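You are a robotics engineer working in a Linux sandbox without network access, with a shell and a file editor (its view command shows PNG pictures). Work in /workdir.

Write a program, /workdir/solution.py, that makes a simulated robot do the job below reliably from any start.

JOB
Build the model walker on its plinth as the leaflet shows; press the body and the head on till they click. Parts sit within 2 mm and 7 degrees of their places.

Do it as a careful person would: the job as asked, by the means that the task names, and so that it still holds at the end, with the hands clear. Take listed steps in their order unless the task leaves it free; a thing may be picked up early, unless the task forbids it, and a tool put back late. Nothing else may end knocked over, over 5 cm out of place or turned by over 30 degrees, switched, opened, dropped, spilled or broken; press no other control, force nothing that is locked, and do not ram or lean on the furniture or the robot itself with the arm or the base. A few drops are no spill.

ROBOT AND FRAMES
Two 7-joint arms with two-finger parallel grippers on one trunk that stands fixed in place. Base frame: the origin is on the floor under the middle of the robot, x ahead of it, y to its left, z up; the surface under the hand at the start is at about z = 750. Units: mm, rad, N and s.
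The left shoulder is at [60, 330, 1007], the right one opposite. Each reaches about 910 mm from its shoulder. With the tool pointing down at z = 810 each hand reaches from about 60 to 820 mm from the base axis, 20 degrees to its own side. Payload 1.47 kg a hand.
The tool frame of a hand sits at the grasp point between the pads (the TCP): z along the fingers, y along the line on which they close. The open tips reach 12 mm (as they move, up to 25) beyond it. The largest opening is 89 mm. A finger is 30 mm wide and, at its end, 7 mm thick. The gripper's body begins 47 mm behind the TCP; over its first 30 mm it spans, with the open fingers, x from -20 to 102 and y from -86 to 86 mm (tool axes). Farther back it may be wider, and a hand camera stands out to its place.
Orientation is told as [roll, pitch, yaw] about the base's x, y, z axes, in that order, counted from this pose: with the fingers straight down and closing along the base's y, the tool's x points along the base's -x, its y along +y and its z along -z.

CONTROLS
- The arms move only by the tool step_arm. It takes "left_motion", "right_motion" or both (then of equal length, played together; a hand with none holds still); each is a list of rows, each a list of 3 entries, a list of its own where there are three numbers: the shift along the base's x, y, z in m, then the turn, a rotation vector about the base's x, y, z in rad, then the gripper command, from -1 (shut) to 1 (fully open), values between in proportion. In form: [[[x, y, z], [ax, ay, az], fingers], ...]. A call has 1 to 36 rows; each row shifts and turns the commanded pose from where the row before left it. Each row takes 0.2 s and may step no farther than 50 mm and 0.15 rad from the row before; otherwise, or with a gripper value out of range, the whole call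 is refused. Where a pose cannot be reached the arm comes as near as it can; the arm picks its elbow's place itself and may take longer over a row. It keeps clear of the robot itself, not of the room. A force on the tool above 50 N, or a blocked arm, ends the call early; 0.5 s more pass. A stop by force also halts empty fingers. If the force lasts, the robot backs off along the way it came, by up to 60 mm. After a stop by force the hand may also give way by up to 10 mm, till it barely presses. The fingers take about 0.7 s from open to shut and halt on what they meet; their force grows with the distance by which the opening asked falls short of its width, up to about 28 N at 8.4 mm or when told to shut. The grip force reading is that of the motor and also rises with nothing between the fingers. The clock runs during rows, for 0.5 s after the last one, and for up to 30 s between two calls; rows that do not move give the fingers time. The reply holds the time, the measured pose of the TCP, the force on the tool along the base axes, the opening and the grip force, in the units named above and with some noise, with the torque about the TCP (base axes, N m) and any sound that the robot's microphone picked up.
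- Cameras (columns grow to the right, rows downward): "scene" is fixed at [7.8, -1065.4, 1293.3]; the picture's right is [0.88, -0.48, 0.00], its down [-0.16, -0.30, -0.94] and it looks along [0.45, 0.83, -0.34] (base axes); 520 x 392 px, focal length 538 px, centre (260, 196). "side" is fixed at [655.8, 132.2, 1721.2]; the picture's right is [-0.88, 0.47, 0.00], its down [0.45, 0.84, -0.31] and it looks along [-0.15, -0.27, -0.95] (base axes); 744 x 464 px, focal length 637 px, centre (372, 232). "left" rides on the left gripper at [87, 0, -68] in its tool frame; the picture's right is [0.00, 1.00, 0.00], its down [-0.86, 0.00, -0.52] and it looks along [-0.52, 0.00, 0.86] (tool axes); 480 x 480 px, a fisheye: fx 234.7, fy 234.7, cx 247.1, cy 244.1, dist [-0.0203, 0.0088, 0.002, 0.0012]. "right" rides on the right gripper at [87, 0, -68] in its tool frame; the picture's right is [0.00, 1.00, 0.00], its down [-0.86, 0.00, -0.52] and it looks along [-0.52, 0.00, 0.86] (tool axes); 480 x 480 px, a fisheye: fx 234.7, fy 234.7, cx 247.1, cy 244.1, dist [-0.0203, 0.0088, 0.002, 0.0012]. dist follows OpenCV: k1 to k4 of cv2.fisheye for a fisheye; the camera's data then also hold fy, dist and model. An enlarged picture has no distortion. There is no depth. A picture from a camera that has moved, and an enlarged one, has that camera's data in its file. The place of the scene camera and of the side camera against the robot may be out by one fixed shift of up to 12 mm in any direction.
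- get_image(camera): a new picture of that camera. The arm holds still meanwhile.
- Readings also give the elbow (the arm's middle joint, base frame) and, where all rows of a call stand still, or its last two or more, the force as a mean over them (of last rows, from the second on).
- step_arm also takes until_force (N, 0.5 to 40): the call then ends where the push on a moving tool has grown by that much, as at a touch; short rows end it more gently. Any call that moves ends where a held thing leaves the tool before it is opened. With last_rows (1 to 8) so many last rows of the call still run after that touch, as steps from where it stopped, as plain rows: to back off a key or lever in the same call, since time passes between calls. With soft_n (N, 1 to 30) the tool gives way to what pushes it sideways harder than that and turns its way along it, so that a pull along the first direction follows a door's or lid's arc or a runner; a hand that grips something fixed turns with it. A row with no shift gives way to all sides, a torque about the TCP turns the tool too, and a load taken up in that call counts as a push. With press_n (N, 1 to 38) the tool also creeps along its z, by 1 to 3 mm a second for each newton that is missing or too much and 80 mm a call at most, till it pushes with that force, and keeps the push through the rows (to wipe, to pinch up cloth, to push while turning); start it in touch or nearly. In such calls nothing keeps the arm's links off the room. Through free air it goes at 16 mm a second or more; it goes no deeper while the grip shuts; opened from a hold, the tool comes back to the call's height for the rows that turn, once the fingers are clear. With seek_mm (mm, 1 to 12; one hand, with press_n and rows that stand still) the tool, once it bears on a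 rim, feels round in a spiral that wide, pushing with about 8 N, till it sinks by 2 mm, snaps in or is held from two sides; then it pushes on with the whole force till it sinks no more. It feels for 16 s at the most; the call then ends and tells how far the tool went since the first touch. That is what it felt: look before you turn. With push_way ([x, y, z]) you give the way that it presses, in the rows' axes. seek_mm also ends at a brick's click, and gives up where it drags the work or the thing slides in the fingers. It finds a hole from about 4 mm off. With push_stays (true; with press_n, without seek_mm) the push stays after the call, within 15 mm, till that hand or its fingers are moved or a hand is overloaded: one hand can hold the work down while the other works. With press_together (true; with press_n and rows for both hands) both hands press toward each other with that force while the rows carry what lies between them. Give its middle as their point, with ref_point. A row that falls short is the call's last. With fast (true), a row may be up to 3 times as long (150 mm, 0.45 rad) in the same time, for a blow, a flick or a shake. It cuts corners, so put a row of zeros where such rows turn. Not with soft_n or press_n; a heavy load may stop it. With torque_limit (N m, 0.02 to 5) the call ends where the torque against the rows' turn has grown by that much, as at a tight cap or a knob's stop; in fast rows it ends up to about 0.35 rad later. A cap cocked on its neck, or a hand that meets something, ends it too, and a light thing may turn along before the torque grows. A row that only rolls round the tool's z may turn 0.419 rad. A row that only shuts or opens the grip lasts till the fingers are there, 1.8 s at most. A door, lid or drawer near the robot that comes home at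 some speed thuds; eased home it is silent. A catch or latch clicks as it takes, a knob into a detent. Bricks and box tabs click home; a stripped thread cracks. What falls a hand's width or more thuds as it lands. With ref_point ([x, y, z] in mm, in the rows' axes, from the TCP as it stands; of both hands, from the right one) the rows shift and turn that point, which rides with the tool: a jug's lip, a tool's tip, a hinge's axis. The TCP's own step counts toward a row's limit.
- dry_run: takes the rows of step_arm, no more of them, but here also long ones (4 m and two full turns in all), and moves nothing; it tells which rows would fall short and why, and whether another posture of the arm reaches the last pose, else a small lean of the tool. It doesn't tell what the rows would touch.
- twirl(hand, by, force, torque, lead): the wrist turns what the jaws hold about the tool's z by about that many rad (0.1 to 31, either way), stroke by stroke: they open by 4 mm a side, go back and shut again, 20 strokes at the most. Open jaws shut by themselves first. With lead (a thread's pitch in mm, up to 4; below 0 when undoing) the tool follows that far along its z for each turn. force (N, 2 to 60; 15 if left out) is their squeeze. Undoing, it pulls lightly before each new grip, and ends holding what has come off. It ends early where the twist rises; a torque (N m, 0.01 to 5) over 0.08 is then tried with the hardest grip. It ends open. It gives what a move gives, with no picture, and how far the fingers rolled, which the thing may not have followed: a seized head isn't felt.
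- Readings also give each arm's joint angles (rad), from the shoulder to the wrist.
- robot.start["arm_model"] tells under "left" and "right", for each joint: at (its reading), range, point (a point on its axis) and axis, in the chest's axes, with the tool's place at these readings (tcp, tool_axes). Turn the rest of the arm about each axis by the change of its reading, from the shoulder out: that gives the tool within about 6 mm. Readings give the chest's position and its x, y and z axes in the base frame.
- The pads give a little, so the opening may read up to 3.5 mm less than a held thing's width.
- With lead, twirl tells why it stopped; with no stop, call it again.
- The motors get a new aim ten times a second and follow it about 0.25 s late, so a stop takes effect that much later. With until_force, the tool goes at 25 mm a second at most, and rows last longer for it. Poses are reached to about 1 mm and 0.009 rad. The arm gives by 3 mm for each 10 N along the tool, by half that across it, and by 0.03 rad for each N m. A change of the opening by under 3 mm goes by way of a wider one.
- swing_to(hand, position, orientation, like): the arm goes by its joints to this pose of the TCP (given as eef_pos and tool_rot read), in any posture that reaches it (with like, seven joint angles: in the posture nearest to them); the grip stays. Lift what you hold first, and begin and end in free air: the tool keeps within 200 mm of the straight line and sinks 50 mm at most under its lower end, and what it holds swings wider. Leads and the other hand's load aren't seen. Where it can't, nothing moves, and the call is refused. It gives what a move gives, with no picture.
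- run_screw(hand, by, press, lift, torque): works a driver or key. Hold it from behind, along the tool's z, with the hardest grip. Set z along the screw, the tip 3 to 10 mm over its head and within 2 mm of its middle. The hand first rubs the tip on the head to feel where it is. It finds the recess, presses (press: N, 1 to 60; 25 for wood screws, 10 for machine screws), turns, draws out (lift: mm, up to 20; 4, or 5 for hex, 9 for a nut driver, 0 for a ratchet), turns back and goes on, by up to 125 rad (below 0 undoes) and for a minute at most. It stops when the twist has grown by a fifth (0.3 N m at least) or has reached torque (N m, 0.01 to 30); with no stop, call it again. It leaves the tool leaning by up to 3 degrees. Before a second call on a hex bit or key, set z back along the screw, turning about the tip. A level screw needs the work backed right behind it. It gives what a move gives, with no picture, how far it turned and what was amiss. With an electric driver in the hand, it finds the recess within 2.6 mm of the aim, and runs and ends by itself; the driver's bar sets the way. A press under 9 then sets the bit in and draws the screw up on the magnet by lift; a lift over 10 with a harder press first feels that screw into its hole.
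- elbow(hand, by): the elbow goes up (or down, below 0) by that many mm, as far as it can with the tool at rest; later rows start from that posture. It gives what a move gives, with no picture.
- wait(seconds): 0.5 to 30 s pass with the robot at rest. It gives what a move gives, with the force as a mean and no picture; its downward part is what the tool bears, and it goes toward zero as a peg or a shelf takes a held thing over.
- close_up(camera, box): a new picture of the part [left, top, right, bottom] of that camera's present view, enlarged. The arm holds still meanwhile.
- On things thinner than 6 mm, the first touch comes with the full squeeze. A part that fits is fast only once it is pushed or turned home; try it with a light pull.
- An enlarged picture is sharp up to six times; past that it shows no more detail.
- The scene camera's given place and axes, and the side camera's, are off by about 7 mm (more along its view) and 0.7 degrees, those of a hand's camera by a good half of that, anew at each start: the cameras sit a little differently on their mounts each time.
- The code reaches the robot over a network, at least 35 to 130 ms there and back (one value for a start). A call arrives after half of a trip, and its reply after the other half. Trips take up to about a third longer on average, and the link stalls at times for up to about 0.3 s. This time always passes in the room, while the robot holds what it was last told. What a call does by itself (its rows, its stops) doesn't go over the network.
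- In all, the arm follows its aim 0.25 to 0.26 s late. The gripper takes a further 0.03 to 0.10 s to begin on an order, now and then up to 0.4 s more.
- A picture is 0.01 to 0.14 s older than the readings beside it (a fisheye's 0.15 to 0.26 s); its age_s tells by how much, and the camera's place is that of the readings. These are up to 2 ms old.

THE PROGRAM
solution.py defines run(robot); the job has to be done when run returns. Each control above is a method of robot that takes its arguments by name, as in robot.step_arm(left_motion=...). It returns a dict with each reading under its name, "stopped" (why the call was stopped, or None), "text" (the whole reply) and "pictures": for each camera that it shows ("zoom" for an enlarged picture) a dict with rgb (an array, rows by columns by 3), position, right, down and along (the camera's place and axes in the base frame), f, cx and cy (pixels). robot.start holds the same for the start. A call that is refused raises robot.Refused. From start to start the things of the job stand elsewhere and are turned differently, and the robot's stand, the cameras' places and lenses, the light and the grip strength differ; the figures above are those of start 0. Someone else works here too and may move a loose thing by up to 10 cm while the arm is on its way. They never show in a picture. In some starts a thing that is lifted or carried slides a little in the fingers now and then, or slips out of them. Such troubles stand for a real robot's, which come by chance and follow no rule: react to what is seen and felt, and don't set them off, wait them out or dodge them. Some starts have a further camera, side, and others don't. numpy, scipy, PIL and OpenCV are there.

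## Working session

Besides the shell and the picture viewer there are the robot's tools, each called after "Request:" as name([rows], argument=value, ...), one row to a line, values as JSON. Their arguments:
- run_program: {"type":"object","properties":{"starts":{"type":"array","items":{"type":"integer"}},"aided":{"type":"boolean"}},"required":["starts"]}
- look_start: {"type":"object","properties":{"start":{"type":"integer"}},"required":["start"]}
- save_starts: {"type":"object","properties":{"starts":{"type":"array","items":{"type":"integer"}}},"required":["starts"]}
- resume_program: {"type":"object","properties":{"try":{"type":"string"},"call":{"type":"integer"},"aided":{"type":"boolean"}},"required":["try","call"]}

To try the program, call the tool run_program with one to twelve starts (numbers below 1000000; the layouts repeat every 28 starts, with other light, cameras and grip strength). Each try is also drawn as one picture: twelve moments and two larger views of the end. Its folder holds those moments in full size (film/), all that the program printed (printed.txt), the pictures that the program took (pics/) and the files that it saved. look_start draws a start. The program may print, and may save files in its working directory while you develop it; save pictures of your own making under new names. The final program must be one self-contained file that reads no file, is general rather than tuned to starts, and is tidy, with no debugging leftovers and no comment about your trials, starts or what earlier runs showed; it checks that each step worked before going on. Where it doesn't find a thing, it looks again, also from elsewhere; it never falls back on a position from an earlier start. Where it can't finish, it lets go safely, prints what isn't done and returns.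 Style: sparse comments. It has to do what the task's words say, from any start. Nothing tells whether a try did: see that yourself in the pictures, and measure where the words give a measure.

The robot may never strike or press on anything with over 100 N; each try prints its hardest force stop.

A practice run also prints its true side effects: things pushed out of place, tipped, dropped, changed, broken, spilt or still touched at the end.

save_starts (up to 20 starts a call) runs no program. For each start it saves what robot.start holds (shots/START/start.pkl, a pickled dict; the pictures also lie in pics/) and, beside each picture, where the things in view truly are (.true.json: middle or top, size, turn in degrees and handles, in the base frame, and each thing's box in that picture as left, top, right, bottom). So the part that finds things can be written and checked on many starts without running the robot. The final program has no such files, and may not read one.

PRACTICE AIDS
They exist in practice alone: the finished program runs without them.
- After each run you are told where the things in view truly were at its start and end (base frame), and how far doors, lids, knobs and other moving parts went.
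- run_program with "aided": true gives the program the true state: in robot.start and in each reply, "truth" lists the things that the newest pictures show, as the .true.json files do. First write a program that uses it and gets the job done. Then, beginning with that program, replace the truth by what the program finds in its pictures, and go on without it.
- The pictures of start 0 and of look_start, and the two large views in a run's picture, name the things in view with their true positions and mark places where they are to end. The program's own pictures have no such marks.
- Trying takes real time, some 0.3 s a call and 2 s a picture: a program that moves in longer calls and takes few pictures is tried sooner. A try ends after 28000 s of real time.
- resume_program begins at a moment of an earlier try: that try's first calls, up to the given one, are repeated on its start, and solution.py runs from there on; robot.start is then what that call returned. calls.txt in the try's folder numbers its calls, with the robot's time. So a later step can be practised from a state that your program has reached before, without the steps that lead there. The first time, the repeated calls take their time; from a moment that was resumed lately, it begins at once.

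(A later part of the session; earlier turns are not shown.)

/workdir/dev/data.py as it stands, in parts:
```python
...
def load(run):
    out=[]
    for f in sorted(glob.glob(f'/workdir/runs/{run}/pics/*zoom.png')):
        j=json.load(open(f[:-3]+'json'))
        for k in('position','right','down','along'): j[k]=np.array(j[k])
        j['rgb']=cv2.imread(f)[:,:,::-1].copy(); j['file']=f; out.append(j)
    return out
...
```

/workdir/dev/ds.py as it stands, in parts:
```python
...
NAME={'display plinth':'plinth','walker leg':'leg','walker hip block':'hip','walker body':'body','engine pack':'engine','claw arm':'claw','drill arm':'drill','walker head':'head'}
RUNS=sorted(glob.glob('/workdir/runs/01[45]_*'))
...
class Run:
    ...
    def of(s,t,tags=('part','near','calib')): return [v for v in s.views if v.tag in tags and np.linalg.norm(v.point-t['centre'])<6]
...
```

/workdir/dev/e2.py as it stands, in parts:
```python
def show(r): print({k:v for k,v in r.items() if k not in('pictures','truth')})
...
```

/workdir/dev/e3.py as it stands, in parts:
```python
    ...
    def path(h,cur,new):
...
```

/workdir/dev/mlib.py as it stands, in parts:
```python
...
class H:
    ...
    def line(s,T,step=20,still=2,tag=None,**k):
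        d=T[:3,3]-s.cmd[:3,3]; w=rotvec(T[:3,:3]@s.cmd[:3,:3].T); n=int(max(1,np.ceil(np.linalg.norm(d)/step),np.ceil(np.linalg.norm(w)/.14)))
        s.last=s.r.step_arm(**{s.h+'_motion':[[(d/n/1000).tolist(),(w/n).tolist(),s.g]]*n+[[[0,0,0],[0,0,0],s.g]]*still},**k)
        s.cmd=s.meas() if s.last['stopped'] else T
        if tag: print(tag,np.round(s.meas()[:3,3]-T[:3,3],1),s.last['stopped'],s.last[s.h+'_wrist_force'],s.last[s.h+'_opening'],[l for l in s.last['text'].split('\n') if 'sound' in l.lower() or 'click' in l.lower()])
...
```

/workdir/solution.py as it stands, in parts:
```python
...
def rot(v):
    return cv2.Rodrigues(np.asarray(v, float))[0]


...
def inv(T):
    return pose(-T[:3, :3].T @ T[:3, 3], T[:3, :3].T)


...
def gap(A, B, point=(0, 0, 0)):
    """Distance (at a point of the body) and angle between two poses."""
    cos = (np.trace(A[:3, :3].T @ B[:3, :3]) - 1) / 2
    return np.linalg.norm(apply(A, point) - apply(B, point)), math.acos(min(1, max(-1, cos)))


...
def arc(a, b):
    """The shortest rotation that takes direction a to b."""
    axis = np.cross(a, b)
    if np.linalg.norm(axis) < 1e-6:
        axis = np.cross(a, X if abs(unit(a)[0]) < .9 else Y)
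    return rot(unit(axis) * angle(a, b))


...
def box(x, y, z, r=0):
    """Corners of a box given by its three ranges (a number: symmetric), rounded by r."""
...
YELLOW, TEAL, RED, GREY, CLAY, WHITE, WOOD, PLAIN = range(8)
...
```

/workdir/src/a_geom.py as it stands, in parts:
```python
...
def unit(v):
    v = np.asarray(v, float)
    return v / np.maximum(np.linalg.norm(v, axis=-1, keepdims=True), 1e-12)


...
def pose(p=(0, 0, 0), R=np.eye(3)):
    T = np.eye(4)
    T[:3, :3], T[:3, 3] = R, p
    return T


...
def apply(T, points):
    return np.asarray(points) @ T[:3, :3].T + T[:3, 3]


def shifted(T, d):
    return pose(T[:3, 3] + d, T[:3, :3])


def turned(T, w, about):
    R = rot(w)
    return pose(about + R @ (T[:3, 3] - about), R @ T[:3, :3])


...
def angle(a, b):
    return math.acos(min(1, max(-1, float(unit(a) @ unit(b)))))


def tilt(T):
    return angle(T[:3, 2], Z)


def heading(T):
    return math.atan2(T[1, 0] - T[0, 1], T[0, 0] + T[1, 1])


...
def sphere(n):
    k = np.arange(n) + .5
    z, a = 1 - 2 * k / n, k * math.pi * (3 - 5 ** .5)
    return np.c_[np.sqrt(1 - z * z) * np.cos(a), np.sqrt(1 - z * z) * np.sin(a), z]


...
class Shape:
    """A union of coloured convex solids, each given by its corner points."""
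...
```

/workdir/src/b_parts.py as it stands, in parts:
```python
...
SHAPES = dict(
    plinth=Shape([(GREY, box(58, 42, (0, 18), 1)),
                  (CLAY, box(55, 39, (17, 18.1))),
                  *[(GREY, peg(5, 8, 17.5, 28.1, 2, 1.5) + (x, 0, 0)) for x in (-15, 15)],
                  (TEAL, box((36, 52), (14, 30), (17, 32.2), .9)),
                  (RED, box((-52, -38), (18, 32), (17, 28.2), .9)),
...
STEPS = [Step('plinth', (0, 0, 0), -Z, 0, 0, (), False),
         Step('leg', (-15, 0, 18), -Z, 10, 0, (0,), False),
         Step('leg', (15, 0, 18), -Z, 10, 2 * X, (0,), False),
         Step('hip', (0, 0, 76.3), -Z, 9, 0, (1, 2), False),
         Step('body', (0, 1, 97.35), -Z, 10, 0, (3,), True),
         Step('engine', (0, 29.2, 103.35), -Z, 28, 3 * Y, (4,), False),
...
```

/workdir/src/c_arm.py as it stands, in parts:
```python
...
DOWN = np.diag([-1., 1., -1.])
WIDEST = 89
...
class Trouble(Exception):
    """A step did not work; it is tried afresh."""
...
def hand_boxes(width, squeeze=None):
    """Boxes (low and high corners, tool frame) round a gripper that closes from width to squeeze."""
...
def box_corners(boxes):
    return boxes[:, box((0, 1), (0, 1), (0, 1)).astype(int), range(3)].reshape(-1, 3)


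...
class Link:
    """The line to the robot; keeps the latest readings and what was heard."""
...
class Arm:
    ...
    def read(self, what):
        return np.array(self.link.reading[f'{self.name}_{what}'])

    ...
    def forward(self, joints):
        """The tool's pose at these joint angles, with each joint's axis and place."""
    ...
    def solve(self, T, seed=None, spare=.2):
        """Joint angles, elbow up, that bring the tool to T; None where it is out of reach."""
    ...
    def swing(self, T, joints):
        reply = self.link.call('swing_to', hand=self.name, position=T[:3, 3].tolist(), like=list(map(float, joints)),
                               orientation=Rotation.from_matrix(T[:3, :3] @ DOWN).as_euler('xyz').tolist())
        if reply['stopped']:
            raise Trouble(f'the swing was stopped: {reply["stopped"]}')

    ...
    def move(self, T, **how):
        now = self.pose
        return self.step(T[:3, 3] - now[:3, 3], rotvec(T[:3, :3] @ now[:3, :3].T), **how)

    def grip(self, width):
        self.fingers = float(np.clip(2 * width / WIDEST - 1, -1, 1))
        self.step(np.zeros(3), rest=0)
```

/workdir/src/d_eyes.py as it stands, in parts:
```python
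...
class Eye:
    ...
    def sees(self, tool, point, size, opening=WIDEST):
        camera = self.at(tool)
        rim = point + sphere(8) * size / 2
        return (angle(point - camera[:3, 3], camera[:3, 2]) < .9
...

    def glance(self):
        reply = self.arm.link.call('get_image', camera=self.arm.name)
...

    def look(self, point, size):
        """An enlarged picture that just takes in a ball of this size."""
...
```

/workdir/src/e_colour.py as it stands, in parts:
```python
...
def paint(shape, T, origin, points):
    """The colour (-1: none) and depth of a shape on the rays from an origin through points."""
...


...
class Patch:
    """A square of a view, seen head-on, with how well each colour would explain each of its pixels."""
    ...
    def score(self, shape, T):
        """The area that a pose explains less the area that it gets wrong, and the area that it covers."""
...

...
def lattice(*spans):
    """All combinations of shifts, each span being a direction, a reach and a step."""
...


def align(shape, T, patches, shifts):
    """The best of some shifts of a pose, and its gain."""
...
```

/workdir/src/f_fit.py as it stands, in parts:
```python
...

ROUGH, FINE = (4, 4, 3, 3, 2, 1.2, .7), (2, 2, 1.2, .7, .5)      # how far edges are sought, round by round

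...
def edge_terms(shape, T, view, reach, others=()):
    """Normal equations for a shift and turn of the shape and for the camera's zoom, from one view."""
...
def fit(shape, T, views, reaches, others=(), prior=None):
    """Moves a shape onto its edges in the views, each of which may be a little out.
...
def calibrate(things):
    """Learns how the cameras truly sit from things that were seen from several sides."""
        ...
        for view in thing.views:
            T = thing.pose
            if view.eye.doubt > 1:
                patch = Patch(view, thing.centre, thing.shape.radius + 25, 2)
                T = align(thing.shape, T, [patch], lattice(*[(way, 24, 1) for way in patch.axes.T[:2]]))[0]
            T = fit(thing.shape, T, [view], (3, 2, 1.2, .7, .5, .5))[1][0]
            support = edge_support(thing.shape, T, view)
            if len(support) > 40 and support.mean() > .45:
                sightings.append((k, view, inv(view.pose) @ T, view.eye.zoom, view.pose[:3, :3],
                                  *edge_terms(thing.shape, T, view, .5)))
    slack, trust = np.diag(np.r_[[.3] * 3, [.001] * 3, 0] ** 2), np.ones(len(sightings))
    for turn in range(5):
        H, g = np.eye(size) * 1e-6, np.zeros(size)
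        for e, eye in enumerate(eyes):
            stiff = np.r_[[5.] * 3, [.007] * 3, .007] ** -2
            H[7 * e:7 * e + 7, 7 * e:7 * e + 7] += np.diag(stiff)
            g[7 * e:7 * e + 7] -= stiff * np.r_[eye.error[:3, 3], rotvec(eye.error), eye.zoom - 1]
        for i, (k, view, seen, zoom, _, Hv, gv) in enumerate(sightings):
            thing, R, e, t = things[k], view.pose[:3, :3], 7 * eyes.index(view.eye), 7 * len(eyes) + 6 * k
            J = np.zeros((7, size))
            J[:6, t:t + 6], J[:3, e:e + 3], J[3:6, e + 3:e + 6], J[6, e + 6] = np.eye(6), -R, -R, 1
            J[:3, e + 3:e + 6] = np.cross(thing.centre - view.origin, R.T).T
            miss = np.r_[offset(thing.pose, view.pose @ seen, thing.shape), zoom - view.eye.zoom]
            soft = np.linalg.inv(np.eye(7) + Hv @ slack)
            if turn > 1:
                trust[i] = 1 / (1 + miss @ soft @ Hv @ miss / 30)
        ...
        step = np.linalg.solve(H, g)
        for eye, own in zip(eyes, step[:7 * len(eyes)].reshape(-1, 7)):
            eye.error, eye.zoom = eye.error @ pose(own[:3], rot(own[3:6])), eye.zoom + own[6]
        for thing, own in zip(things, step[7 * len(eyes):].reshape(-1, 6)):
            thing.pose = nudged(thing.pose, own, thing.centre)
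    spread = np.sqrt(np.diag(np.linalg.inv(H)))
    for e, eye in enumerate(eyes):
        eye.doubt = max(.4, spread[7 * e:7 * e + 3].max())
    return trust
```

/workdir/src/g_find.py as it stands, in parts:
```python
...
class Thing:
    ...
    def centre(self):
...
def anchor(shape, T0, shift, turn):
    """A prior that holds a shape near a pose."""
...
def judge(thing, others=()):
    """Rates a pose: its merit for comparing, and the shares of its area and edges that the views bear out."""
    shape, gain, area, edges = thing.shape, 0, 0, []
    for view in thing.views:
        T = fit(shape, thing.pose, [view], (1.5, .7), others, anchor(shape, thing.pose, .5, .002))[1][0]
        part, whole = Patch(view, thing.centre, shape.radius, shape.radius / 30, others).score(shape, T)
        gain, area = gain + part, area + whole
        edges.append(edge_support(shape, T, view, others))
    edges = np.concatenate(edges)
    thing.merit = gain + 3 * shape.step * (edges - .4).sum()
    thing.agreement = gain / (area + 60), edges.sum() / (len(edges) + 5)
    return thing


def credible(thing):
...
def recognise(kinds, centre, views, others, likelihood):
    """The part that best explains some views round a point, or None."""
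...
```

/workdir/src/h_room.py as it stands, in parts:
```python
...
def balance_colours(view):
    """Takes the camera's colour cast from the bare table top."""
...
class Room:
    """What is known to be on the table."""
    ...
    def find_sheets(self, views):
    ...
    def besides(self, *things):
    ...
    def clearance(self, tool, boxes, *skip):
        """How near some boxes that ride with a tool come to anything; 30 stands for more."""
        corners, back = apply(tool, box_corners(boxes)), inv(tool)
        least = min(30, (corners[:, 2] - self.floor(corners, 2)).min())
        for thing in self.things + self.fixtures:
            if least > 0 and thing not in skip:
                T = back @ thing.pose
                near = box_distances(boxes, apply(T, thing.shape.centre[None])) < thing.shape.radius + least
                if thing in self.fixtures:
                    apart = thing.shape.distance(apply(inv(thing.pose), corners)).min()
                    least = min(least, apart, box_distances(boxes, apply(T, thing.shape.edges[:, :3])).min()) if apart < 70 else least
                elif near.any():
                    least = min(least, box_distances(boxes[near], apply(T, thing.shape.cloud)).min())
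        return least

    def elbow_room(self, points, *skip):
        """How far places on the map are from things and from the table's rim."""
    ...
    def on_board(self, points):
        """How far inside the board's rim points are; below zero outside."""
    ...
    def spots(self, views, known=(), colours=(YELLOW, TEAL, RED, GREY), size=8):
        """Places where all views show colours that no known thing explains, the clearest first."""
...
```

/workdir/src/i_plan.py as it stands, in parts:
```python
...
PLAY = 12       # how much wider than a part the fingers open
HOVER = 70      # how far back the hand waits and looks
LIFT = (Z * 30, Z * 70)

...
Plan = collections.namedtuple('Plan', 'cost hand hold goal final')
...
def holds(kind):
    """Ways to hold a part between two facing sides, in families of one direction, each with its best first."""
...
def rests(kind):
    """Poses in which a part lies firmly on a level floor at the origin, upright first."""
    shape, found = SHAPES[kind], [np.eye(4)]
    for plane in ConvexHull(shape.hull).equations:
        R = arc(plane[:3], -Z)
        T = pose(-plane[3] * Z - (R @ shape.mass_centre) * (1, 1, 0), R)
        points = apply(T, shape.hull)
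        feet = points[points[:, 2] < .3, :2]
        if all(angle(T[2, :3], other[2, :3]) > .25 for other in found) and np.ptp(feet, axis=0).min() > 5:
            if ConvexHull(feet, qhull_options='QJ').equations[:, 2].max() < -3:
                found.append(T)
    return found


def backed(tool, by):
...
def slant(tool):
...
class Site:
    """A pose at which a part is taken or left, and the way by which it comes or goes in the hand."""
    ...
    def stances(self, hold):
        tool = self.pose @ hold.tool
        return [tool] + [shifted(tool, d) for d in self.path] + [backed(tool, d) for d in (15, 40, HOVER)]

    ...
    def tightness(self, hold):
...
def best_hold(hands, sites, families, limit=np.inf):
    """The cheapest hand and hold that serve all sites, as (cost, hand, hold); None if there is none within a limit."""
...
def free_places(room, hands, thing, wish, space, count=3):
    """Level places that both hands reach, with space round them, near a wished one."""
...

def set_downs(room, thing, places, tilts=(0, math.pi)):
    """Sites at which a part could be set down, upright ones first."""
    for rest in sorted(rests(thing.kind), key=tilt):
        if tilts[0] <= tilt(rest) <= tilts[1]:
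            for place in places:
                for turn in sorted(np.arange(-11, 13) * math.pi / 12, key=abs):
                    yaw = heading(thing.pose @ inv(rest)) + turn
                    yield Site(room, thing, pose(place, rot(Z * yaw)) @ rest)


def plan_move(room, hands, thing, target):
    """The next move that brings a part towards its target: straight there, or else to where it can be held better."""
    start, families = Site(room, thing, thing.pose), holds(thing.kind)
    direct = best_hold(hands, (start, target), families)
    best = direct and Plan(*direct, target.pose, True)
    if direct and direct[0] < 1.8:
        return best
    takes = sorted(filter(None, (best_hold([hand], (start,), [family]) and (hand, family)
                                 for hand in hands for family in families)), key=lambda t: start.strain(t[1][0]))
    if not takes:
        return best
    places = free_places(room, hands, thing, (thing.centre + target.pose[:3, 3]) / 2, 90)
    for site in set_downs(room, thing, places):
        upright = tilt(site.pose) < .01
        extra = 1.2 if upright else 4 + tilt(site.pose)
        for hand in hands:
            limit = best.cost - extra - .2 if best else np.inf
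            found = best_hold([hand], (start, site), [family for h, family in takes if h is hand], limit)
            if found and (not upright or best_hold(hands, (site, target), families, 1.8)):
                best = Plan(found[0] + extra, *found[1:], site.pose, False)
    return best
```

```bash
cd /workdir && python - <<'EOF'
s=open('src/i_plan.py').read()
s=s.replace("LIFT = (Z * 30, Z * 70)","LIFT = (Z * 20, Z * 50)")
s=s.replace("equations[:, 2].max() < -3:","equations[:, 2].max() < -.27 * apply(T, shape.mass_centre)[2]:")
s=s.replace("(15, 40, HOVER)","(18, 40, HOVER)")
s=s.replace('''def set_downs(room, thing, places, tilts=(0, math.pi)):
    """Sites at which a part could be set down, upright ones first."""
    for rest in sorted(rests(thing.kind), key=tilt):
        if tilts[0] <= tilt(rest) <= tilts[1]:
            for place in places:
                for turn in sorted(np.arange(-11, 13) * math.pi / 12, key=abs):
                    yaw = heading(thing.pose @ inv(rest)) + turn
                    yield Site(room, thing, pose(place, rot(Z * yaw)) @ rest)
''','''def set_downs(room, thing, places):
    """Sites at which a part could be set down, upright ones first, each with how much it is turned."""
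    for rest in sorted(rests(thing.kind), key=tilt)[:1 if thing.kind == 'plinth' else None]:
        for place in places:
            for turn in sorted(np.arange(-11, 13) * math.pi / 12, key=abs):
                yaw = heading(thing.pose @ inv(rest)) + turn
                yield Site(room, thing, pose(place, rot(Z * yaw)) @ rest), abs(turn)
''')
s=s.replace('''    for site in set_downs(room, thing, places):
        upright = tilt(site.pose) < .01
        extra = 1.2 if upright else 4 + tilt(site.pose)
''','''    for site, turn in set_downs(room, thing, places):
        upright = tilt(site.pose) < .01
        extra = (1.2 if upright else 4 + tilt(site.pose)) + .05 * turn
''')
s+='''

def plan_plinth(room, hands, plinth):
    """A move that leaves the plinth level and in reach of both hands; None if it already is."""
    middle = plinth.pose[:3, 3]
    rim = room.on_board(apply(plinth.pose, box(58, 42, 0)))
    firm = tilt(plinth.pose) < .03 and (room.on_board(middle) > 28 or rim.max() < 0)
    span = max(np.linalg.norm((middle - hand.shoulder)[:2]) for hand in hands)
    if firm and span < 650 and room.elbow_room(middle[None], plinth)[0] > 65:
        return None
    start, best = Site(room, plinth, plinth.pose), None
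    for site, turn in set_downs(room, plinth, free_places(room, hands, plinth, middle, 30)):
        extra = np.linalg.norm(site.pose[:3, 3] - middle) / 300 + .5 * turn
        found = best_hold(hands, (start, site), holds('plinth'), best.cost - extra if best else np.inf)
        if found:
            best = Plan(found[0] + extra, *found[1:], site.pose, False)
    return best
'''
open('src/i_plan.py','w').write(s)
s=open('src/h_room.py').read()
s=s.replace('''        corners, back = apply(tool, box_corners(boxes)), inv(tool)
''','''        if not self.fixtures:
            return 30
        corners, back = apply(tool, box_corners(boxes)), inv(tool)
''')
open('src/h_room.py','w').write(s)
s=open('src/g_find.py').read()
s+='''

def track(thing, views, others, slack=(3, .06)):
    """A thing as some views show it, if it is still about where it was."""
    shape = thing.shape
    patches = [Patch(view, thing.centre, shape.radius + 14, 1.2, others) for view in views]
    T = align(shape, thing.pose, patches, lattice(*[(way, 10, 1) for way in patches[0].axes.T[:2]]))[0]
    starts = [thing.pose] + [T] * (gap(T, thing.pose)[0] > 2.5)
    found = [Thing(thing.kind, fit(shape, T, views, ROUGH + (.5,), others, anchor(shape, T, *slack))[0], views) for T in starts]
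    return max((judge(t, others) for t in found), key=lambda t: t.merit)
'''
open('src/g_find.py','w').write(s)
s=open('src/f_fit.py').read()
s=s.replace("ROUGH, FINE = (4, 4, 3, 3, 2, 1.2, .7), (2, 2, 1.2, .7, .5)      #","ROUGH = (4, 4, 3, 3, 2, 1.2, .7)        #")
s=s.replace("""view.eye.zoom, view.pose[:3, :3],
                                  *edge_terms(thing.shape, T, view, .5)))""","""view.eye.zoom, *edge_terms(thing.shape, T, view, .5)))""").replace("(k, view, seen, zoom, _, Hv, gv)","(k, view, seen, zoom, Hv, gv)")
s=s.replace("    return trust\n","")
open('src/f_fit.py','w').write(s)
EOF
cat > src/j_hand.py <<'EOF'


# ---------------------------------------------------------------- hands

# Where the left hand stands to look over the table, or to wait: x, y, z and yaw. The right one mirrors it.
STATIONS = [(560, 345, 1125, -1.57), (420, 260, 1090, -.9), (620, 290, 1080, -2.2)]
PARKED = (420, 500, 1090, -1.57)
HEADROOM = 88       # above the table, over any loose part


class Hand(Arm):
    def __init__(self, link, name, room):
        super().__init__(link, name)
        self.room, self.eye = room, Eye(self)
        self.load, self.hold = None, None
        self.rng = np.random.default_rng(0)

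    def station(self, x, y, z, yaw):
        return pose((x, y * self.side, z), rot(Z * yaw * self.side) @ rot(-Y * .17) @ DOWN)

    def boxes(self):
        boxes = hand_boxes(round(self.opening))
        if self.load:
            corners = apply(inv(self.hold.tool), self.load.shape.hull)
            boxes = np.vstack([boxes, [[corners.min(0), corners.max(0)]]])
        return boxes

    def check_load(self):
        """Keeps track of what is held; it is trouble if that has gone."""
        if self.load:
            self.load.pose = self.pose @ inv(self.hold.tool)
            if self.opening < min(9, self.hold.width - 5):
                kind, self.load = self.load.kind, None
                raise Trouble(f'the {kind} has left the fingers')

    def raised(self, T, rise):
        """Joint angles for a pose lifted, and drawn in as far as the reach demands."""
        inward = unit((self.shoulder - T[:3, 3]) * (1, 1, 0))
        return next((q for pull in range(0, 200, 20)
                     if (q := self.solve(shifted(T, rise * Z + pull * inward))) is not None), None)

    def route(self, T):
        """Joint angles to pass through on a clear way to a pose."""
        ends, boxes = (self.pose, T), self.boxes()
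        corners, spare = box_corners(boxes), [self.room.clearance(end, boxes) - 1.5 for end in ends]

        def clear(a, b):
            count = 3 + int(np.abs((b - a) * (40, 40, 30, 30, 15, 20, 8)).max())
            for joints in np.linspace(a, b, count):
                tool = self.forward(joints)[0]
                away = [np.linalg.norm(apply(tool, corners) - apply(end, corners), axis=1).min() for end in ends]
                afar = min(np.linalg.norm((tool - end)[:2, 3]) for end in ends) > 60
                if afar and apply(tool, corners)[:, 2].min() < self.room.table + HEADROOM:
                    return False
                if self.room.clearance(tool, boxes) < min(22, *(s + .12 * d for s, d in zip(spare, away))):
                    return False
            return True

        start, goal = self.read('joint angles'), self.solve(T)
        if goal is None:
            raise Trouble('a pose is out of reach')
        rises = (45, 90, 140, 200)
        leaving, coming = ([q] + [via for rise in rises if (via := self.raised(end, rise)) is not None and clear(q, via)]
                           for q, end in zip((start, goal), ends))
        for i, j in sorted(itertools.product(range(len(leaving)), range(len(coming))), key=sum):
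            if clear(leaving[i], coming[j]):
                return [leaving[i]] * (i > 0) + [coming[j]] * (j > 0) + [goal]
        raise Trouble('there is no clear way')

    def travel(self, T):
        far, turn = gap(self.pose, T)
        if far > 3 or turn > .03:
            try:
                for joints in self.route(T):
                    self.swing(self.forward(joints)[0], joints)
            finally:
                self.check_load()

    def settle(self, T):
        """Goes straight to a nearby pose, to within half a millimetre if it can."""
        for _ in range(4):
            far, turn = gap(self.pose, T, (0, 0, 40))
            if far < .45 and turn < .01:
                return
            stopped = self.move(T, speed=60, rest=2)
            self.check_load()
            if stopped:
                raise Trouble('the hand met something')

    def vantages(self, point, near, far, steep=.5, count=250):
        """Free poses from which the camera sees a point, each with the camera's place."""
        mount, boxes, rng = self.eye.mount, self.boxes(), self.rng
        corners = box_corners(boxes)
        for _ in range(count):
            R = rot(np.r_[rng.normal(0, .3, 2), 0]) @ rot(Z * rng.uniform(-math.pi, math.pi)) @ DOWN
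            way = R @ mount[:3, :3] @ unit([rng.uniform(-.4, .4), rng.uniform(-.5, .05), 1])
            origin = point - way * rng.uniform(near, far)
            T = pose(origin - R @ mount[:3, 3], R)
            if (way[2] < -steep and apply(T, corners)[:, 2].min() > self.room.table + 125
                    and self.room.clearance(T, boxes) > 29 and self.solve(T) is not None):
                yield T, origin
EOF
cat > src/k_survey.py <<'EOF'


# ---------------------------------------------------------------- looking round

def stage(numbers):
    """The name of the shape that some of the leaflet's parts make together."""
    name = 'plinth' + ''.join(str(k) for k in sorted(numbers) if k)
    if name not in SHAPES:
        SHAPES[name] = Shape([(colour, solid + STEPS[k].place) for k in numbers
                              for colour, solid in zip(SHAPES[STEPS[k].kind].colours, SHAPES[STEPS[k].kind].solids)], 2.5)
    return name


def sure(thing):
    return bool(thing) and credible(thing) and all(thing.merit > rival.merit + 240 for rival in thing.rivals)


class Scout:
    """Finds the plinth and the parts, and tells how the model stands."""

    def __init__(self, robot):
        self.link, self.room = Link(robot), Room()
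        self.hands = [Hand(self.link, name, self.room) for name in ('left', 'right')]
        self.built = {}         # by the number of the leaflet's step

    def use(self, hand):
        for other in self.hands:
            if other is not hand:
                other.travel(other.station(*PARKED))
        return hand

    def glances(self, station):
        for hand in sorted(self.hands, key=lambda hand: hand.pose[1, 3] * hand.side):
            hand.travel(hand.station(*station))
        return [hand.eye.glance() for hand in self.hands]

    def looks(self, point, size):
        """Enlarged pictures of a point from where the hands stand, the nearer first."""
        able = [hand for hand in self.hands if hand.eye.sees(hand.pose, point, 10, hand.opening)]
        return sorted((hand.eye.look(point, size) for hand in able), key=lambda view: np.linalg.norm(view.origin - point))

    def look_afresh(self, point, size, views, hands=None, span=(190, 300), steep=.5, others=()):
        """An enlarged picture of a point from a side that earlier views do not show."""
        def appeal(option):
            hand, (T, origin) = option
            hidden = any(np.isfinite(paint(t.shape, t.pose, origin, point + sphere(9) * size / 8)[1]).any() for t in others)
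            return (min([angle(origin - point, view.origin - point) for view in views] + [1.3]) - hidden
                    - np.linalg.norm(origin - point) / 400 - .15 * (gap(hand.pose, hand.station(*PARKED))[0] < 50))

        options = [(hand, option) for hand in hands or self.hands for option in hand.vantages(point, *span, steep)]
        if not options:
            options = [(hand, option) for hand in hands or self.hands for option in hand.vantages(point, 300, 560, .4)]
        if not options:
            raise Trouble('there is no place to look from')
        hand, (T, _) = max(options, key=appeal)
        self.use(hand).travel(T)
        return hand.eye.look(point, size)

    def learn_cameras(self):
        """Takes the cameras' colour cast from the table, and how they sit from the plinth seen from all round."""
        for station in STATIONS:
            views = self.glances(station)
            for view in views:
                balance_colours(view)
            self.room.find_sheets(views)
            for spot in self.room.spots(views, colours=(CLAY,), size=24)[:3]:
                views = self.looks(spot, 220)
                found = (recognise(['plinth'], spot, [view], (), lambda shape, T: 1) for view in views)
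                plinth = next(filter(sure, found), None)
                if plinth:
                    plinth.views = views
                    for hand in self.hands:
                        for _ in range(4):
                            plinth.views.append(self.look_round(hand, plinth))
                    calibrate([plinth])
                    calibrate([plinth])
                    if judge(plinth).agreement[0] > .7 and max(hand.eye.doubt for hand in self.hands) < 1.2:
                        return
                    raise Trouble('the pictures of the plinth do not agree')
        raise Trouble('the plinth is not to be seen')

    def look_round(self, hand, thing):
        """A picture of a thing with the camera turned as unlike its earlier ones as may be."""
        earlier, point = [view for view in thing.views if view.eye is hand.eye], thing.centre

        def appeal(option):
            T, origin = option
            unlike = [gap(T, view.tool)[1] + angle(origin - point, view.origin - point) for view in earlier]
            return min(unlike, default=0) - np.linalg.norm(origin - point) / 300

        options = list(hand.vantages(point, 230, 420, count=400)) or list(hand.vantages(point, 400, 650, .4, 600))
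        if options:
            self.use(hand).travel(max(options, key=appeal)[0])
        return hand.eye.look(point, 2.6 * thing.shape.radius)

    def loose(self, kind=None):
        return [t for t in self.room.things if t not in self.built.values() and kind in (None, t.kind)]

    def missing(self):
        wanted = collections.Counter(step.kind for step in STEPS[1:])
        return list(wanted - collections.Counter(thing.kind for thing in self.room.things))

    def survey(self):
        """Brings what is known of the table up to date."""
        room = self.room
        for station in STATIONS:
            views = self.glances(station)
            if station is STATIONS[0]:
                room.find_sheets(views)
            for thing in self.loose():
                patches = [Patch(view, thing.centre, thing.shape.radius, 2, room.besides(thing)) for view in views]
                gain, area = np.sum([patch.score(thing.shape, thing.pose) for patch in patches], axis=0)
                if gain < .25 * area:
                    room.things.remove(thing)
            if self.find_model(views):
                self.find_parts(views)
                if not self.missing():
                    return

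    def find_model(self, glances):
        """Finds the plinth and checks what stands on it."""
        room, built = self.room, self.built
        if built and self.review(self.looks(*self.extent())):
            return True
        numbers = sorted(built) or [0]
        room.things, self.built = self.loose(), {}
        for spot in room.spots(glances, room.things, (CLAY,), 24)[:3]:
            views = self.looks(spot + Z * 40 * (len(numbers) > 1), 280)
            for count in range(len(numbers), 0, -1) if views else ():
                kind = stage(numbers[:count])
                found = recognise([kind], spot + Z * (SHAPES[kind].centre[2] - 17), views, room.besides(), room.likelihood)
                if sure(found):
                    self.built = {k: Thing(STEPS[k].kind, found.pose @ pose(STEPS[k].place)) for k in numbers}
                    room.things += self.built.values()
                    return self.review(views)
        self.built = built
        room.things += built.values()
        return False

    def extent(self):
        """The middle and the size of the model as it stands."""
        shape = SHAPES[stage(self.built)]
        return apply(self.built[0].pose, shape.centre), 2.3 * shape.radius

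    def review(self, views):
        """Measures the model's parts and gives up those that are no longer on it; false if the plinth has gone."""
        for k, thing in sorted(self.built.items()):
            carried = all(parent in self.built for parent in STEPS[k].parents)
            seen = track(thing, views, self.room.besides(thing)) if views and carried else None
            if seen and (credible(seen) or (k and seen.area < 250)):
                thing.pose = seen.pose if credible(seen) else self.place_of(k)
                if not k or self.misfit(k)[0] < STEPS[k].travel and self.misfit(k)[1] < .3:
                    continue
            if not k:
                return False
            self.room.things.remove(self.built.pop(k))
        return True

    def place_of(self, k):
        """Where a part belongs, going by the parts that carry it."""
        places = [self.built[p].pose @ pose(np.subtract(STEPS[k].place, STEPS[p].place)) for p in STEPS[k].parents]
        turn = self.built[0].pose[:3, :3] if len(places) > 1 else places[0][:3, :3]
        return pose(np.mean([T[:3, 3] for T in places], axis=0), turn)

    def misfit(self, k):
        return gap(self.built[k].pose, self.place_of(k), self.built[k].shape.centre)

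    def find_parts(self, glances):
        """Looks at every spot that may be a part: from where the hands stand, then, in doubt, from near by."""
        room, doubtful, tried = self.room, [], []
        while self.missing() and len(tried) < 16:
            fresh = [spot for spot in room.spots(glances, room.things) if all(np.linalg.norm(spot - old) > 25 for old in tried)]
            if not fresh or len(doubtful) > len(self.missing()) + 3:
                break
            tried.append(fresh[0])
            views = self.looks(fresh[0], 150)
            thing = views and recognise(list(PARTS), fresh[0], views, room.besides(), room.likelihood)
            if sure(thing) and len(views) > 1 and thing.kind in self.missing() and thing.agreement[0] > .7:
                room.things.append(thing)
            elif thing and thing.agreement[0] > .2:
                doubtful.append(thing)
        for thing in sorted(doubtful, key=lambda t: -t.agreement[0]):
            point, views = thing.centre, thing.views
            for extra in range(4):
                if not self.missing() or any(np.linalg.norm(t.centre - point) < 18 for t in room.things):
                    break
                if extra:
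                    views = [self.look_afresh(point, 115, views, others=room.besides())] + views
                thing = recognise(self.missing(), point, views, room.besides(), room.likelihood)
                if not thing or thing.agreement[0] < .3:
                    break
                point = thing.centre
                if len(views) > 1 and (sure(thing) or extra == 3 and credible(thing)):
                    room.things.append(thing)
EOF
cat > src/l_build.py <<'EOF'


# ---------------------------------------------------------------- building

TOUCH, CLICK = 5, 20        # N
ENTRY = 4                   # the gap before a joint at which a part is lined up


class Builder(Scout):
    def __init__(self, robot):
        super().__init__(robot)
        self.clicked = set()

    def resight(self, hand, thing):
        """Measures a loose thing from where the hand stands; tells whether it was where it was thought to be."""
        room, before = self.room, thing.pose
        views = [hand.eye.look(thing.centre, 2.2 * thing.shape.radius + 20)]
        seen = track(thing, views, room.besides(thing), (2, .04))
        if not credible(seen):
            views.insert(0, self.look_afresh(thing.centre, 2.2 * thing.shape.radius + 50, views, [hand], others=room.besides(thing)))
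            seen = recognise([thing.kind], thing.centre, views, room.besides(thing), room.likelihood)
            if not sure(seen):
                if thing in self.loose():
                    room.things.remove(thing)
                raise Trouble(f'the {thing.kind} is not where it was')
        thing.pose = seen.pose
        far, turn = gap(before, thing.pose, thing.shape.centre)
        return len(views) == 1 and far < 5 and turn < .12

    def grasp(self, hand, thing, hold):
        """Closes the hand on a thing if a close look bears the plan out."""
        self.use(hand).grip(hold.width + PLAY)
        hand.travel(backed(thing.pose @ hold.tool, HOVER))
        if not self.resight(hand, thing) or Site(self.room, thing, thing.pose).tightness(hold) == np.inf:
            return False
        tool = thing.pose @ hold.tool
        hand.move(backed(tool, 36), speed=60)
        hand.move(tool, speed=25, until_force=TOUCH)
        if gap(hand.pose, tool)[0] < 3:
            hand.grip(0)
            if abs(hand.opening - hold.width) < 4.5:
                hand.load, hand.hold = thing, hold
                self.room.things.remove(thing)
                return True
            hand.grip(hold.width + PLAY)
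        hand.move(backed(tool, HOVER), speed=60)
        raise Trouble(f'the fingers did not close on the {thing.kind} as planned')

    def release(self, hand):
        hand.check_load()
        thing, hand.load = hand.load, None
        self.room.things.append(thing)
        hand.grip(min(WIDEST, hand.opening + PLAY - 2))
        hand.move(backed(hand.pose, 36), speed=40, rest=0, until_force=TOUCH)
        hand.move(backed(hand.pose, HOVER - 36), speed=60, rest=2)

    def sight_load(self, hand):
        """Measures how a part sits in the fingers."""
        hand.check_load()
        thing = hand.load
        views = [hand.eye.look(thing.centre, 2.2 * thing.shape.radius + 10)]
        seen = track(thing, views, (), (3, .1))
        if not credible(seen):
            seen = recognise([thing.kind], thing.centre, views, (), lambda shape, T: np.interp(gap(T, thing.pose)[1], (.6, 2), (1, .7)))
            if not seen or not credible(seen):
                raise Trouble(f'the {thing.kind} is not seen in the fingers')
        thing.pose, hand.hold = seen.pose, hand.hold._replace(tool=inv(seen.pose) @ hand.pose)

    def set_down(self, hand, goal):
        thing = hand.load
        hand.travel(shifted(goal, LIFT[-1]) @ hand.hold.tool)
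        self.sight_load(hand)
        tool = goal @ hand.hold.tool
        if self.room.clearance(tool, hand_boxes(round(hand.opening) + PLAY, round(hand.opening))) < 0 or hand.solve(tool) is None:
            raise Trouble(f'the {thing.kind} has shifted in the fingers')
        hand.settle(shifted(tool, Z * 12))
        hand.step(-Z * 18, speed=10, until_force=3.5)
        self.release(hand)
        self.resight(hand, thing)

    def put_away(self, hand):
        """Sets down whatever is held, at a free place."""
        thing = hand.load
        try:
            self.sight_load(hand)
        except Trouble:
            hand.check_load()
        places = free_places(self.room, self.hands, thing, thing.centre, 70)
        for site, _ in set_downs(self.room, thing, places):
            if best_hold([hand], (site,), [[hand.hold]]):
                hand.travel(shifted(site.pose, LIFT[-1]) @ hand.hold.tool)
                break
        else:
            hand.travel(shifted(hand.pose, (places[0] - thing.centre) * (1, 1, 0)))
        hand.step(-Z * (thing.centre[2] - self.room.table), speed=20, until_force=3.5)
        self.release(hand)
        if thing in self.loose():
            self.room.things.remove(thing)

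    def stand_plinth(self):
        for _ in range(3):
            plinth = self.built[0]
            plan = plan_plinth(self.room, self.hands, plinth)
            if not plan:
                return
            if self.grasp(plan.hand, plinth, plan.hold):
                self.lift(plan.hand)
                self.set_down(plan.hand, plan.goal)

    def lift(self, hand):
        hand.step(LIFT[-1], speed=50)
        hand.check_load()

    def way_in(self, k):
        """Where a part is on its way to its place, counted from there: half in, lined up, waiting, and above the model."""
        step, R = STEPS[k], self.built[0].pose[:3, :3]
        lined = -(step.travel + ENTRY) * step.way
        waiting = lined + step.aside + Z * 3 * (step.way[2] < 0)
        above = waiting + Z * max(10, SHAPES[stage(self.built)].high[2] + 20 - step.place[2] - waiting[2])
        return [R @ offset for offset in (lined / 2, lined, waiting, above)]

    def bring(self, k):
        """Takes the part for a step in such a hold that it can go to its place; returns the hand."""
        kind = STEPS[k].kind
        for _ in range(8):
            options = []
            for thing in self.loose(kind):
                target = Site(self.room, thing, self.place_of(k), self.way_in(k), steepest=.6, weight=1.6)
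                options.append((plan_move(self.room, self.hands, thing, target), thing))
            options = [option for option in options if option[0]]
            if not options:
                raise Trouble(f'there is no way to take the {kind}' if self.loose(kind) else f'the {kind} is not to be seen')
            plan, thing = min(options, key=lambda option: option[0].cost)
            if self.grasp(plan.hand, thing, plan.hold):
                self.lift(plan.hand)
                if plan.final:
                    return plan.hand
                self.set_down(plan.hand, plan.goal)
        raise Trouble(f'no good hold on the {kind} was had')

    def sight_parents(self, hand, k, views):
        """Measures the parts that are to carry a part, with one more picture."""
        parents = [self.built[p] for p in STEPS[k].parents]
        views.append(hand.eye.look(np.mean([t.centre for t in parents], axis=0), 2.2 * parents[0].shape.radius + 20))
        for thing in parents:
            seen = track(thing, views, self.room.besides(thing) + [hand.load] * bool(hand.load) * (len(views) == 1), (2, .02))
            if not credible(seen):
                raise Trouble(f'the {thing.kind} is not where it was')
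            thing.pose = seen.pose

    def push_home(self, hand, k):
        """Pushes the held part along its way in; tells whether it came to its place."""
        step, place = STEPS[k], self.place_of(k)
        way = place[:3, :3] @ step.way

        def left():
            hand.check_load()
            return (place @ hand.hold.tool - hand.pose)[:3, 3] @ way

        self.link.heard.clear()
        hand.step(way * (left() + 2), speed=8, until_force=TOUCH)
        for force in (CLICK, 1.5 * CLICK) if step.clicks and left() < 4.5 else ():
            if not self.link.heard:
                hand.step(way * (left() + force / 2.5), speed=6, until_force=force)
        if step.clicks and self.link.heard:
            self.clicked.add(k)
        if left() < -.3:
            hand.step(way * left(), speed=6, rest=2)
        return k in self.clicked if step.clicks else left() < 1.5

    def attach(self, k):
        hand = self.bring(k)
        thing = hand.load
        _, lined, waiting, above = self.way_in(k)

        def tool(offset):
            return shifted(self.place_of(k), offset) @ hand.hold.tool

        hand.travel(tool(above))
        for miss in (0 * X, 0 * X, *(self.place_of(k)[:3, :3] @ arc(Z, STEPS[k].way)).T[:2]):
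            for offset in (waiting, lined + miss):
                self.sight_load(hand)
                self.sight_parents(hand, k, [])
                if self.room.clearance(tool(0), hand_boxes(round(hand.opening) + PLAY - 2, round(hand.opening))) < 0:
                    raise Trouble(f'the {thing.kind} has shifted in the fingers')
                hand.settle(tool(offset))
            if self.push_home(hand, k):
                break
            hand.move(tool(lined), speed=20)
        else:
            hand.move(tool(above), speed=40)
            raise Trouble(f'the {thing.kind} does not go in')
        self.built[k] = thing
        self.release(hand)
        self.check_seat(hand, k)

    def check_seat(self, hand, k):
        thing, views = self.built[k], []
        self.sight_parents(hand, k, views)
        views.insert(0, hand.eye.look(thing.centre, 2.2 * thing.shape.radius + 20))
        seen = track(thing, views, self.room.besides(thing))
        if not credible(seen):
            raise Trouble(f'the {thing.kind} has not stayed on the model')
        thing.pose = seen.pose

    def work(self):
        self.learn_cameras()
        self.survey()
        self.stand_plinth()
        self.troubles = 0
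        lost = False
        while self.troubles < 12:
            try:
                if lost:
                    for hand in self.hands:
                        if hand.load:
                            self.put_away(hand)
                    self.survey()
                    lost = False
                todo = [k for k in range(1, len(STEPS)) if k not in self.built]
                if not todo:
                    break
                self.attach(todo[0])
            except Trouble as trouble:
                print(f'Trying again: {trouble}.')
                self.troubles, lost = self.troubles + 1, True
        self.use(None)


def run(robot):
    Builder(robot).work()
EOF
python - <<'EOF'
s=open('/workdir/src/b_parts.py').read()
s+="\nPARTS = dict.fromkeys(step.kind for step in STEPS[1:])\n"
open('/workdir/src/b_parts.py','w').write(s)
s=open('/workdir/src/g_find.py').read()
s=s.replace("    thing.agreement = gain / (area + 60), edges.sum() / (len(edges) + 5)","    thing.area, thing.agreement = area, (gain / (area + 60), edges.sum() / (len(edges) + 5))")
open('/workdir/src/g_find.py','w').write(s)
EOF
cat > dev/t_plan.py <<'EOF'
exec(open('/workdir/dev/ds.py').read())
CAL=pickle.load(open('/workdir/dev/cal.pkl','rb'))
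def world(d):
    r=Run(d); V=r.views[:2]
    for h,e in r.eyes.items(): e.error,e.zoom,e.doubt=CAL[d][h]
    for v in V: balance_colours(v)
    B=Builder(r.link.robot); room=B.room; room.find_sheets(V); f=f'/workdir/dev/cache/w{r.start}.pkl'
    if not os.path.exists(f):
        for t in r.parts:
            W=r.of(t,('part','near')); W.sort(key=lambda v:np.linalg.norm(v.origin-t['centre']))
            room.things.append(recognise([NAME[t['name']]],np.array(t['centre']),W,room.besides(),room.likelihood))
        pickle.dump([(t.kind,t.pose) for t in room.things],open(f,'wb'))
    room.things=[Thing(k,T) for k,T in pickle.load(open(f,'rb'))]
    B.built={0:[t for t in room.things if t.kind=='plinth'][0]}
    return r,B
def desc(plan,thing): return '%s%d>%d'%(plan.hand.name[0].upper(),np.degrees(slant(thing.pose@plan.hold.tool)),np.degrees(slant(plan.goal@plan.hold.tool)))
if __name__=='__main__':
  sel=[int(a) for a in sys.argv[1:]]
  for d in RUNS:
    if sel and int(d.split('start')[1]) not in sel: continue
    r,B=world(d); room=B.room; t0=time.time(); line=[]
    pl=B.built[0]; p=plan_plinth(room,B.hands,pl)
    if p: line.append('plinth %s %d mm %d deg to %s'%(desc(p,pl),gap(pl.pose,p.goal)[0],np.degrees(gap(pl.pose,p.goal)[1]),p.goal[:2,3].round())); pl.pose=p.goal; line.append('AGAIN' if plan_plinth(room,B.hands,pl) else '')
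    for k in range(1,9):
        w=[STEPS[k].kind[:2]+':']
        for _ in range(4):
            o=[(plan_move(room,B.hands,t,Site(room,t,B.place_of(k),B.way_in(k),steepest=.6,weight=1.6)),t) for t in B.loose(STEPS[k].kind)]
            t=o[0][1]; o=[x for x in o if x[0]]
            if not o: w.append('NONE(%d,%d)'%tuple(t.centre[:2])); break
            p,t=min(o,key=lambda x:x[0].cost); w.append(desc(p,t)+'(%.1f)'%p.cost); t.pose=p.goal
            if p.final: break
        t.pose=B.place_of(k); B.built[k]=t; line.append(''.join(w))
    print(r.start,'%ds'%(time.time()-t0),' '.join(line),flush=True)
EOF
mkdir -p dev/cache; python dev/t_plan.py 28 32 33 34 35 36 37 38 > /tmp/a.txt 2>&1 & python dev/t_plan.py 39 40 41 42 43 44 45 > /tmp/b.txt 2>&1; wait; cat /tmp/a.txt /tmp/b.txt
```

```text
28 13s plinth L0>0 65 mm 0 deg to [560.  68.]  le:R0>0(0.6) le:R0>0(0.7) hi:R15>14(0.8) bo:R0>0(0.3) en:R0>0(0.7) cl:R0>0(0.8) dr:R14>15(1.0) he:R60>30(3.8)R0>0(0.5)
32 15s plinth R24>29 184 mm 6 deg to [ 356. -280.] AGAIN le:R15>14(0.9) le:R0>0(1.9)R14>14(1.0) hi:R5>30(2.1)R14>14(0.8) bo:L15>14(0.5) en:R47>60(3.0)R0>0(0.7) cl:L14>15(1.7)R14>14(1.0) dr:L1>2(5.7)R12>59(3.1)R0>0(0.8) he:R14>14(0.8)
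33 5s plinth R0>0 107 mm 0 deg to [584.  -4.]  le:L0>0(0.6) le:L15>14(2.0) hi:L14>0(0.7) bo:L24>0(0.5) en:R0>0(0.7) cl:R15>14(2.5)L0>0(0.8) dr:R15>15(1.0) he:L0>0(0.5)
34 10s le:L0>0(0.6) le:R0>0(0.7) hi:R0>0(0.6) bo:R0>0(0.3) en:L0>0(0.7) cl:L0>0(0.8) dr:R0>0(0.8) he:R27>45(7.4)L29>60(4.1)L0>0(0.5)
35 1s plinth R0>0 253 mm 0 deg to [ 416. -100.]  le:L0>0(0.6) le:R0>0(0.7) hi:R0>0(0.5) bo:R0>0(0.3) en:R0>0(0.7) cl:R0>0(0.8) dr:R0>0(0.8) he:R0>0(0.5)
36 5s plinth L6>0 50 mm 6 deg to [392.   8.]  le:R0>0(0.6) le:L0>0(0.7) hi:R0>0(0.5) bo:L0>0(0.3) en:L0>0(0.7) cl:L0>0(0.8) dr:R43>44(3.3)R0>0(0.8) he:L14>14(0.7)
37 3s plinth R30>29 189 mm 0 deg to [572. -16.]  le:R0>0(0.6) le:L0>0(0.7) hi:L14>14(0.8) bo:L15>15(1.9)L0>0(0.3) en:L0>0(0.7) cl:L0>0(0.8) dr:R0>0(0.8) he:L0>0(0.5)
38 1s plinth L7>0 171 mm 7 deg to [428. 164.]  le:R0>0(0.6) le:R0>0(0.7) hi:R0>0(0.5) bo:R0>0(0.3) en:L0>0(0.7) cl:R0>0(0.8) dr:L0>0(0.8) he:R0>0(0.5)
39 9s plinth R0>0 88 mm 0 deg to [392.  92.]  le:R0>0(0.6) le:L0>0(0.7) hi:L23>0(0.7) bo:L0>0(0.3) en:R0>0(0.7) cl:L0>0(0.8) dr:R28>28(6.4)R28>59(3.1)R0>0(0.8) he:L0>0(0.5)
40 2s plinth L0>0 88 mm 0 deg to [524. 104.]  le:L0>0(0.6) le:R0>0(0.7) hi:R0>0(0.5) bo:R0>0(0.3) en:L0>0(0.7) cl:L0>0(0.8) dr:R0>0(0.8) he:L0>0(0.5)
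41 2s plinth L5>0 230 mm 5 deg to [368.  68.]  le:R0>0(0.6) le:R0>0(0.7) hi:R15>0(0.6) bo:R14>14(0.5) en:L0>0(0.7) cl:L0>0(0.8) dr:L0>0(0.8) he:L14>14(0.8)
42 2s le:L0>0(0.6) le:L0>0(0.7) hi:R15>14(0.8) bo:L15>14(0.7) en:R18>0(0.7) cl:R0>0(0.8) dr:R0>0(0.8) he:R15>15(0.8)
43 3s le:L0>0(0.6) le:R62>29(2.6) hi:R0>0(0.6) bo:L0>0(0.3) en:L0>0(0.7) cl:L19>14(1.0) dr:R14>15(1.0) he:L0>0(0.5)
44 3s le:R0>0(0.6) le:R0>0(0.7) hi:L0>0(0.5) bo:R15>14(1.6)R0>0(0.3) en:L15>15(0.9) cl:L59>14(1.8) dr:R0>0(0.8) he:R0>0(0.5)
45 1s plinth R0>0 94 mm 0 deg to [524. -40.]  le:R0>0(0.6) le:R0>0(0.7) hi:L0>0(0.5) bo:R0>0(0.3) en:L0>0(0.8) cl:L0>0(0.8) dr:R0>0(0.8) he:L0>0(0.5)
```

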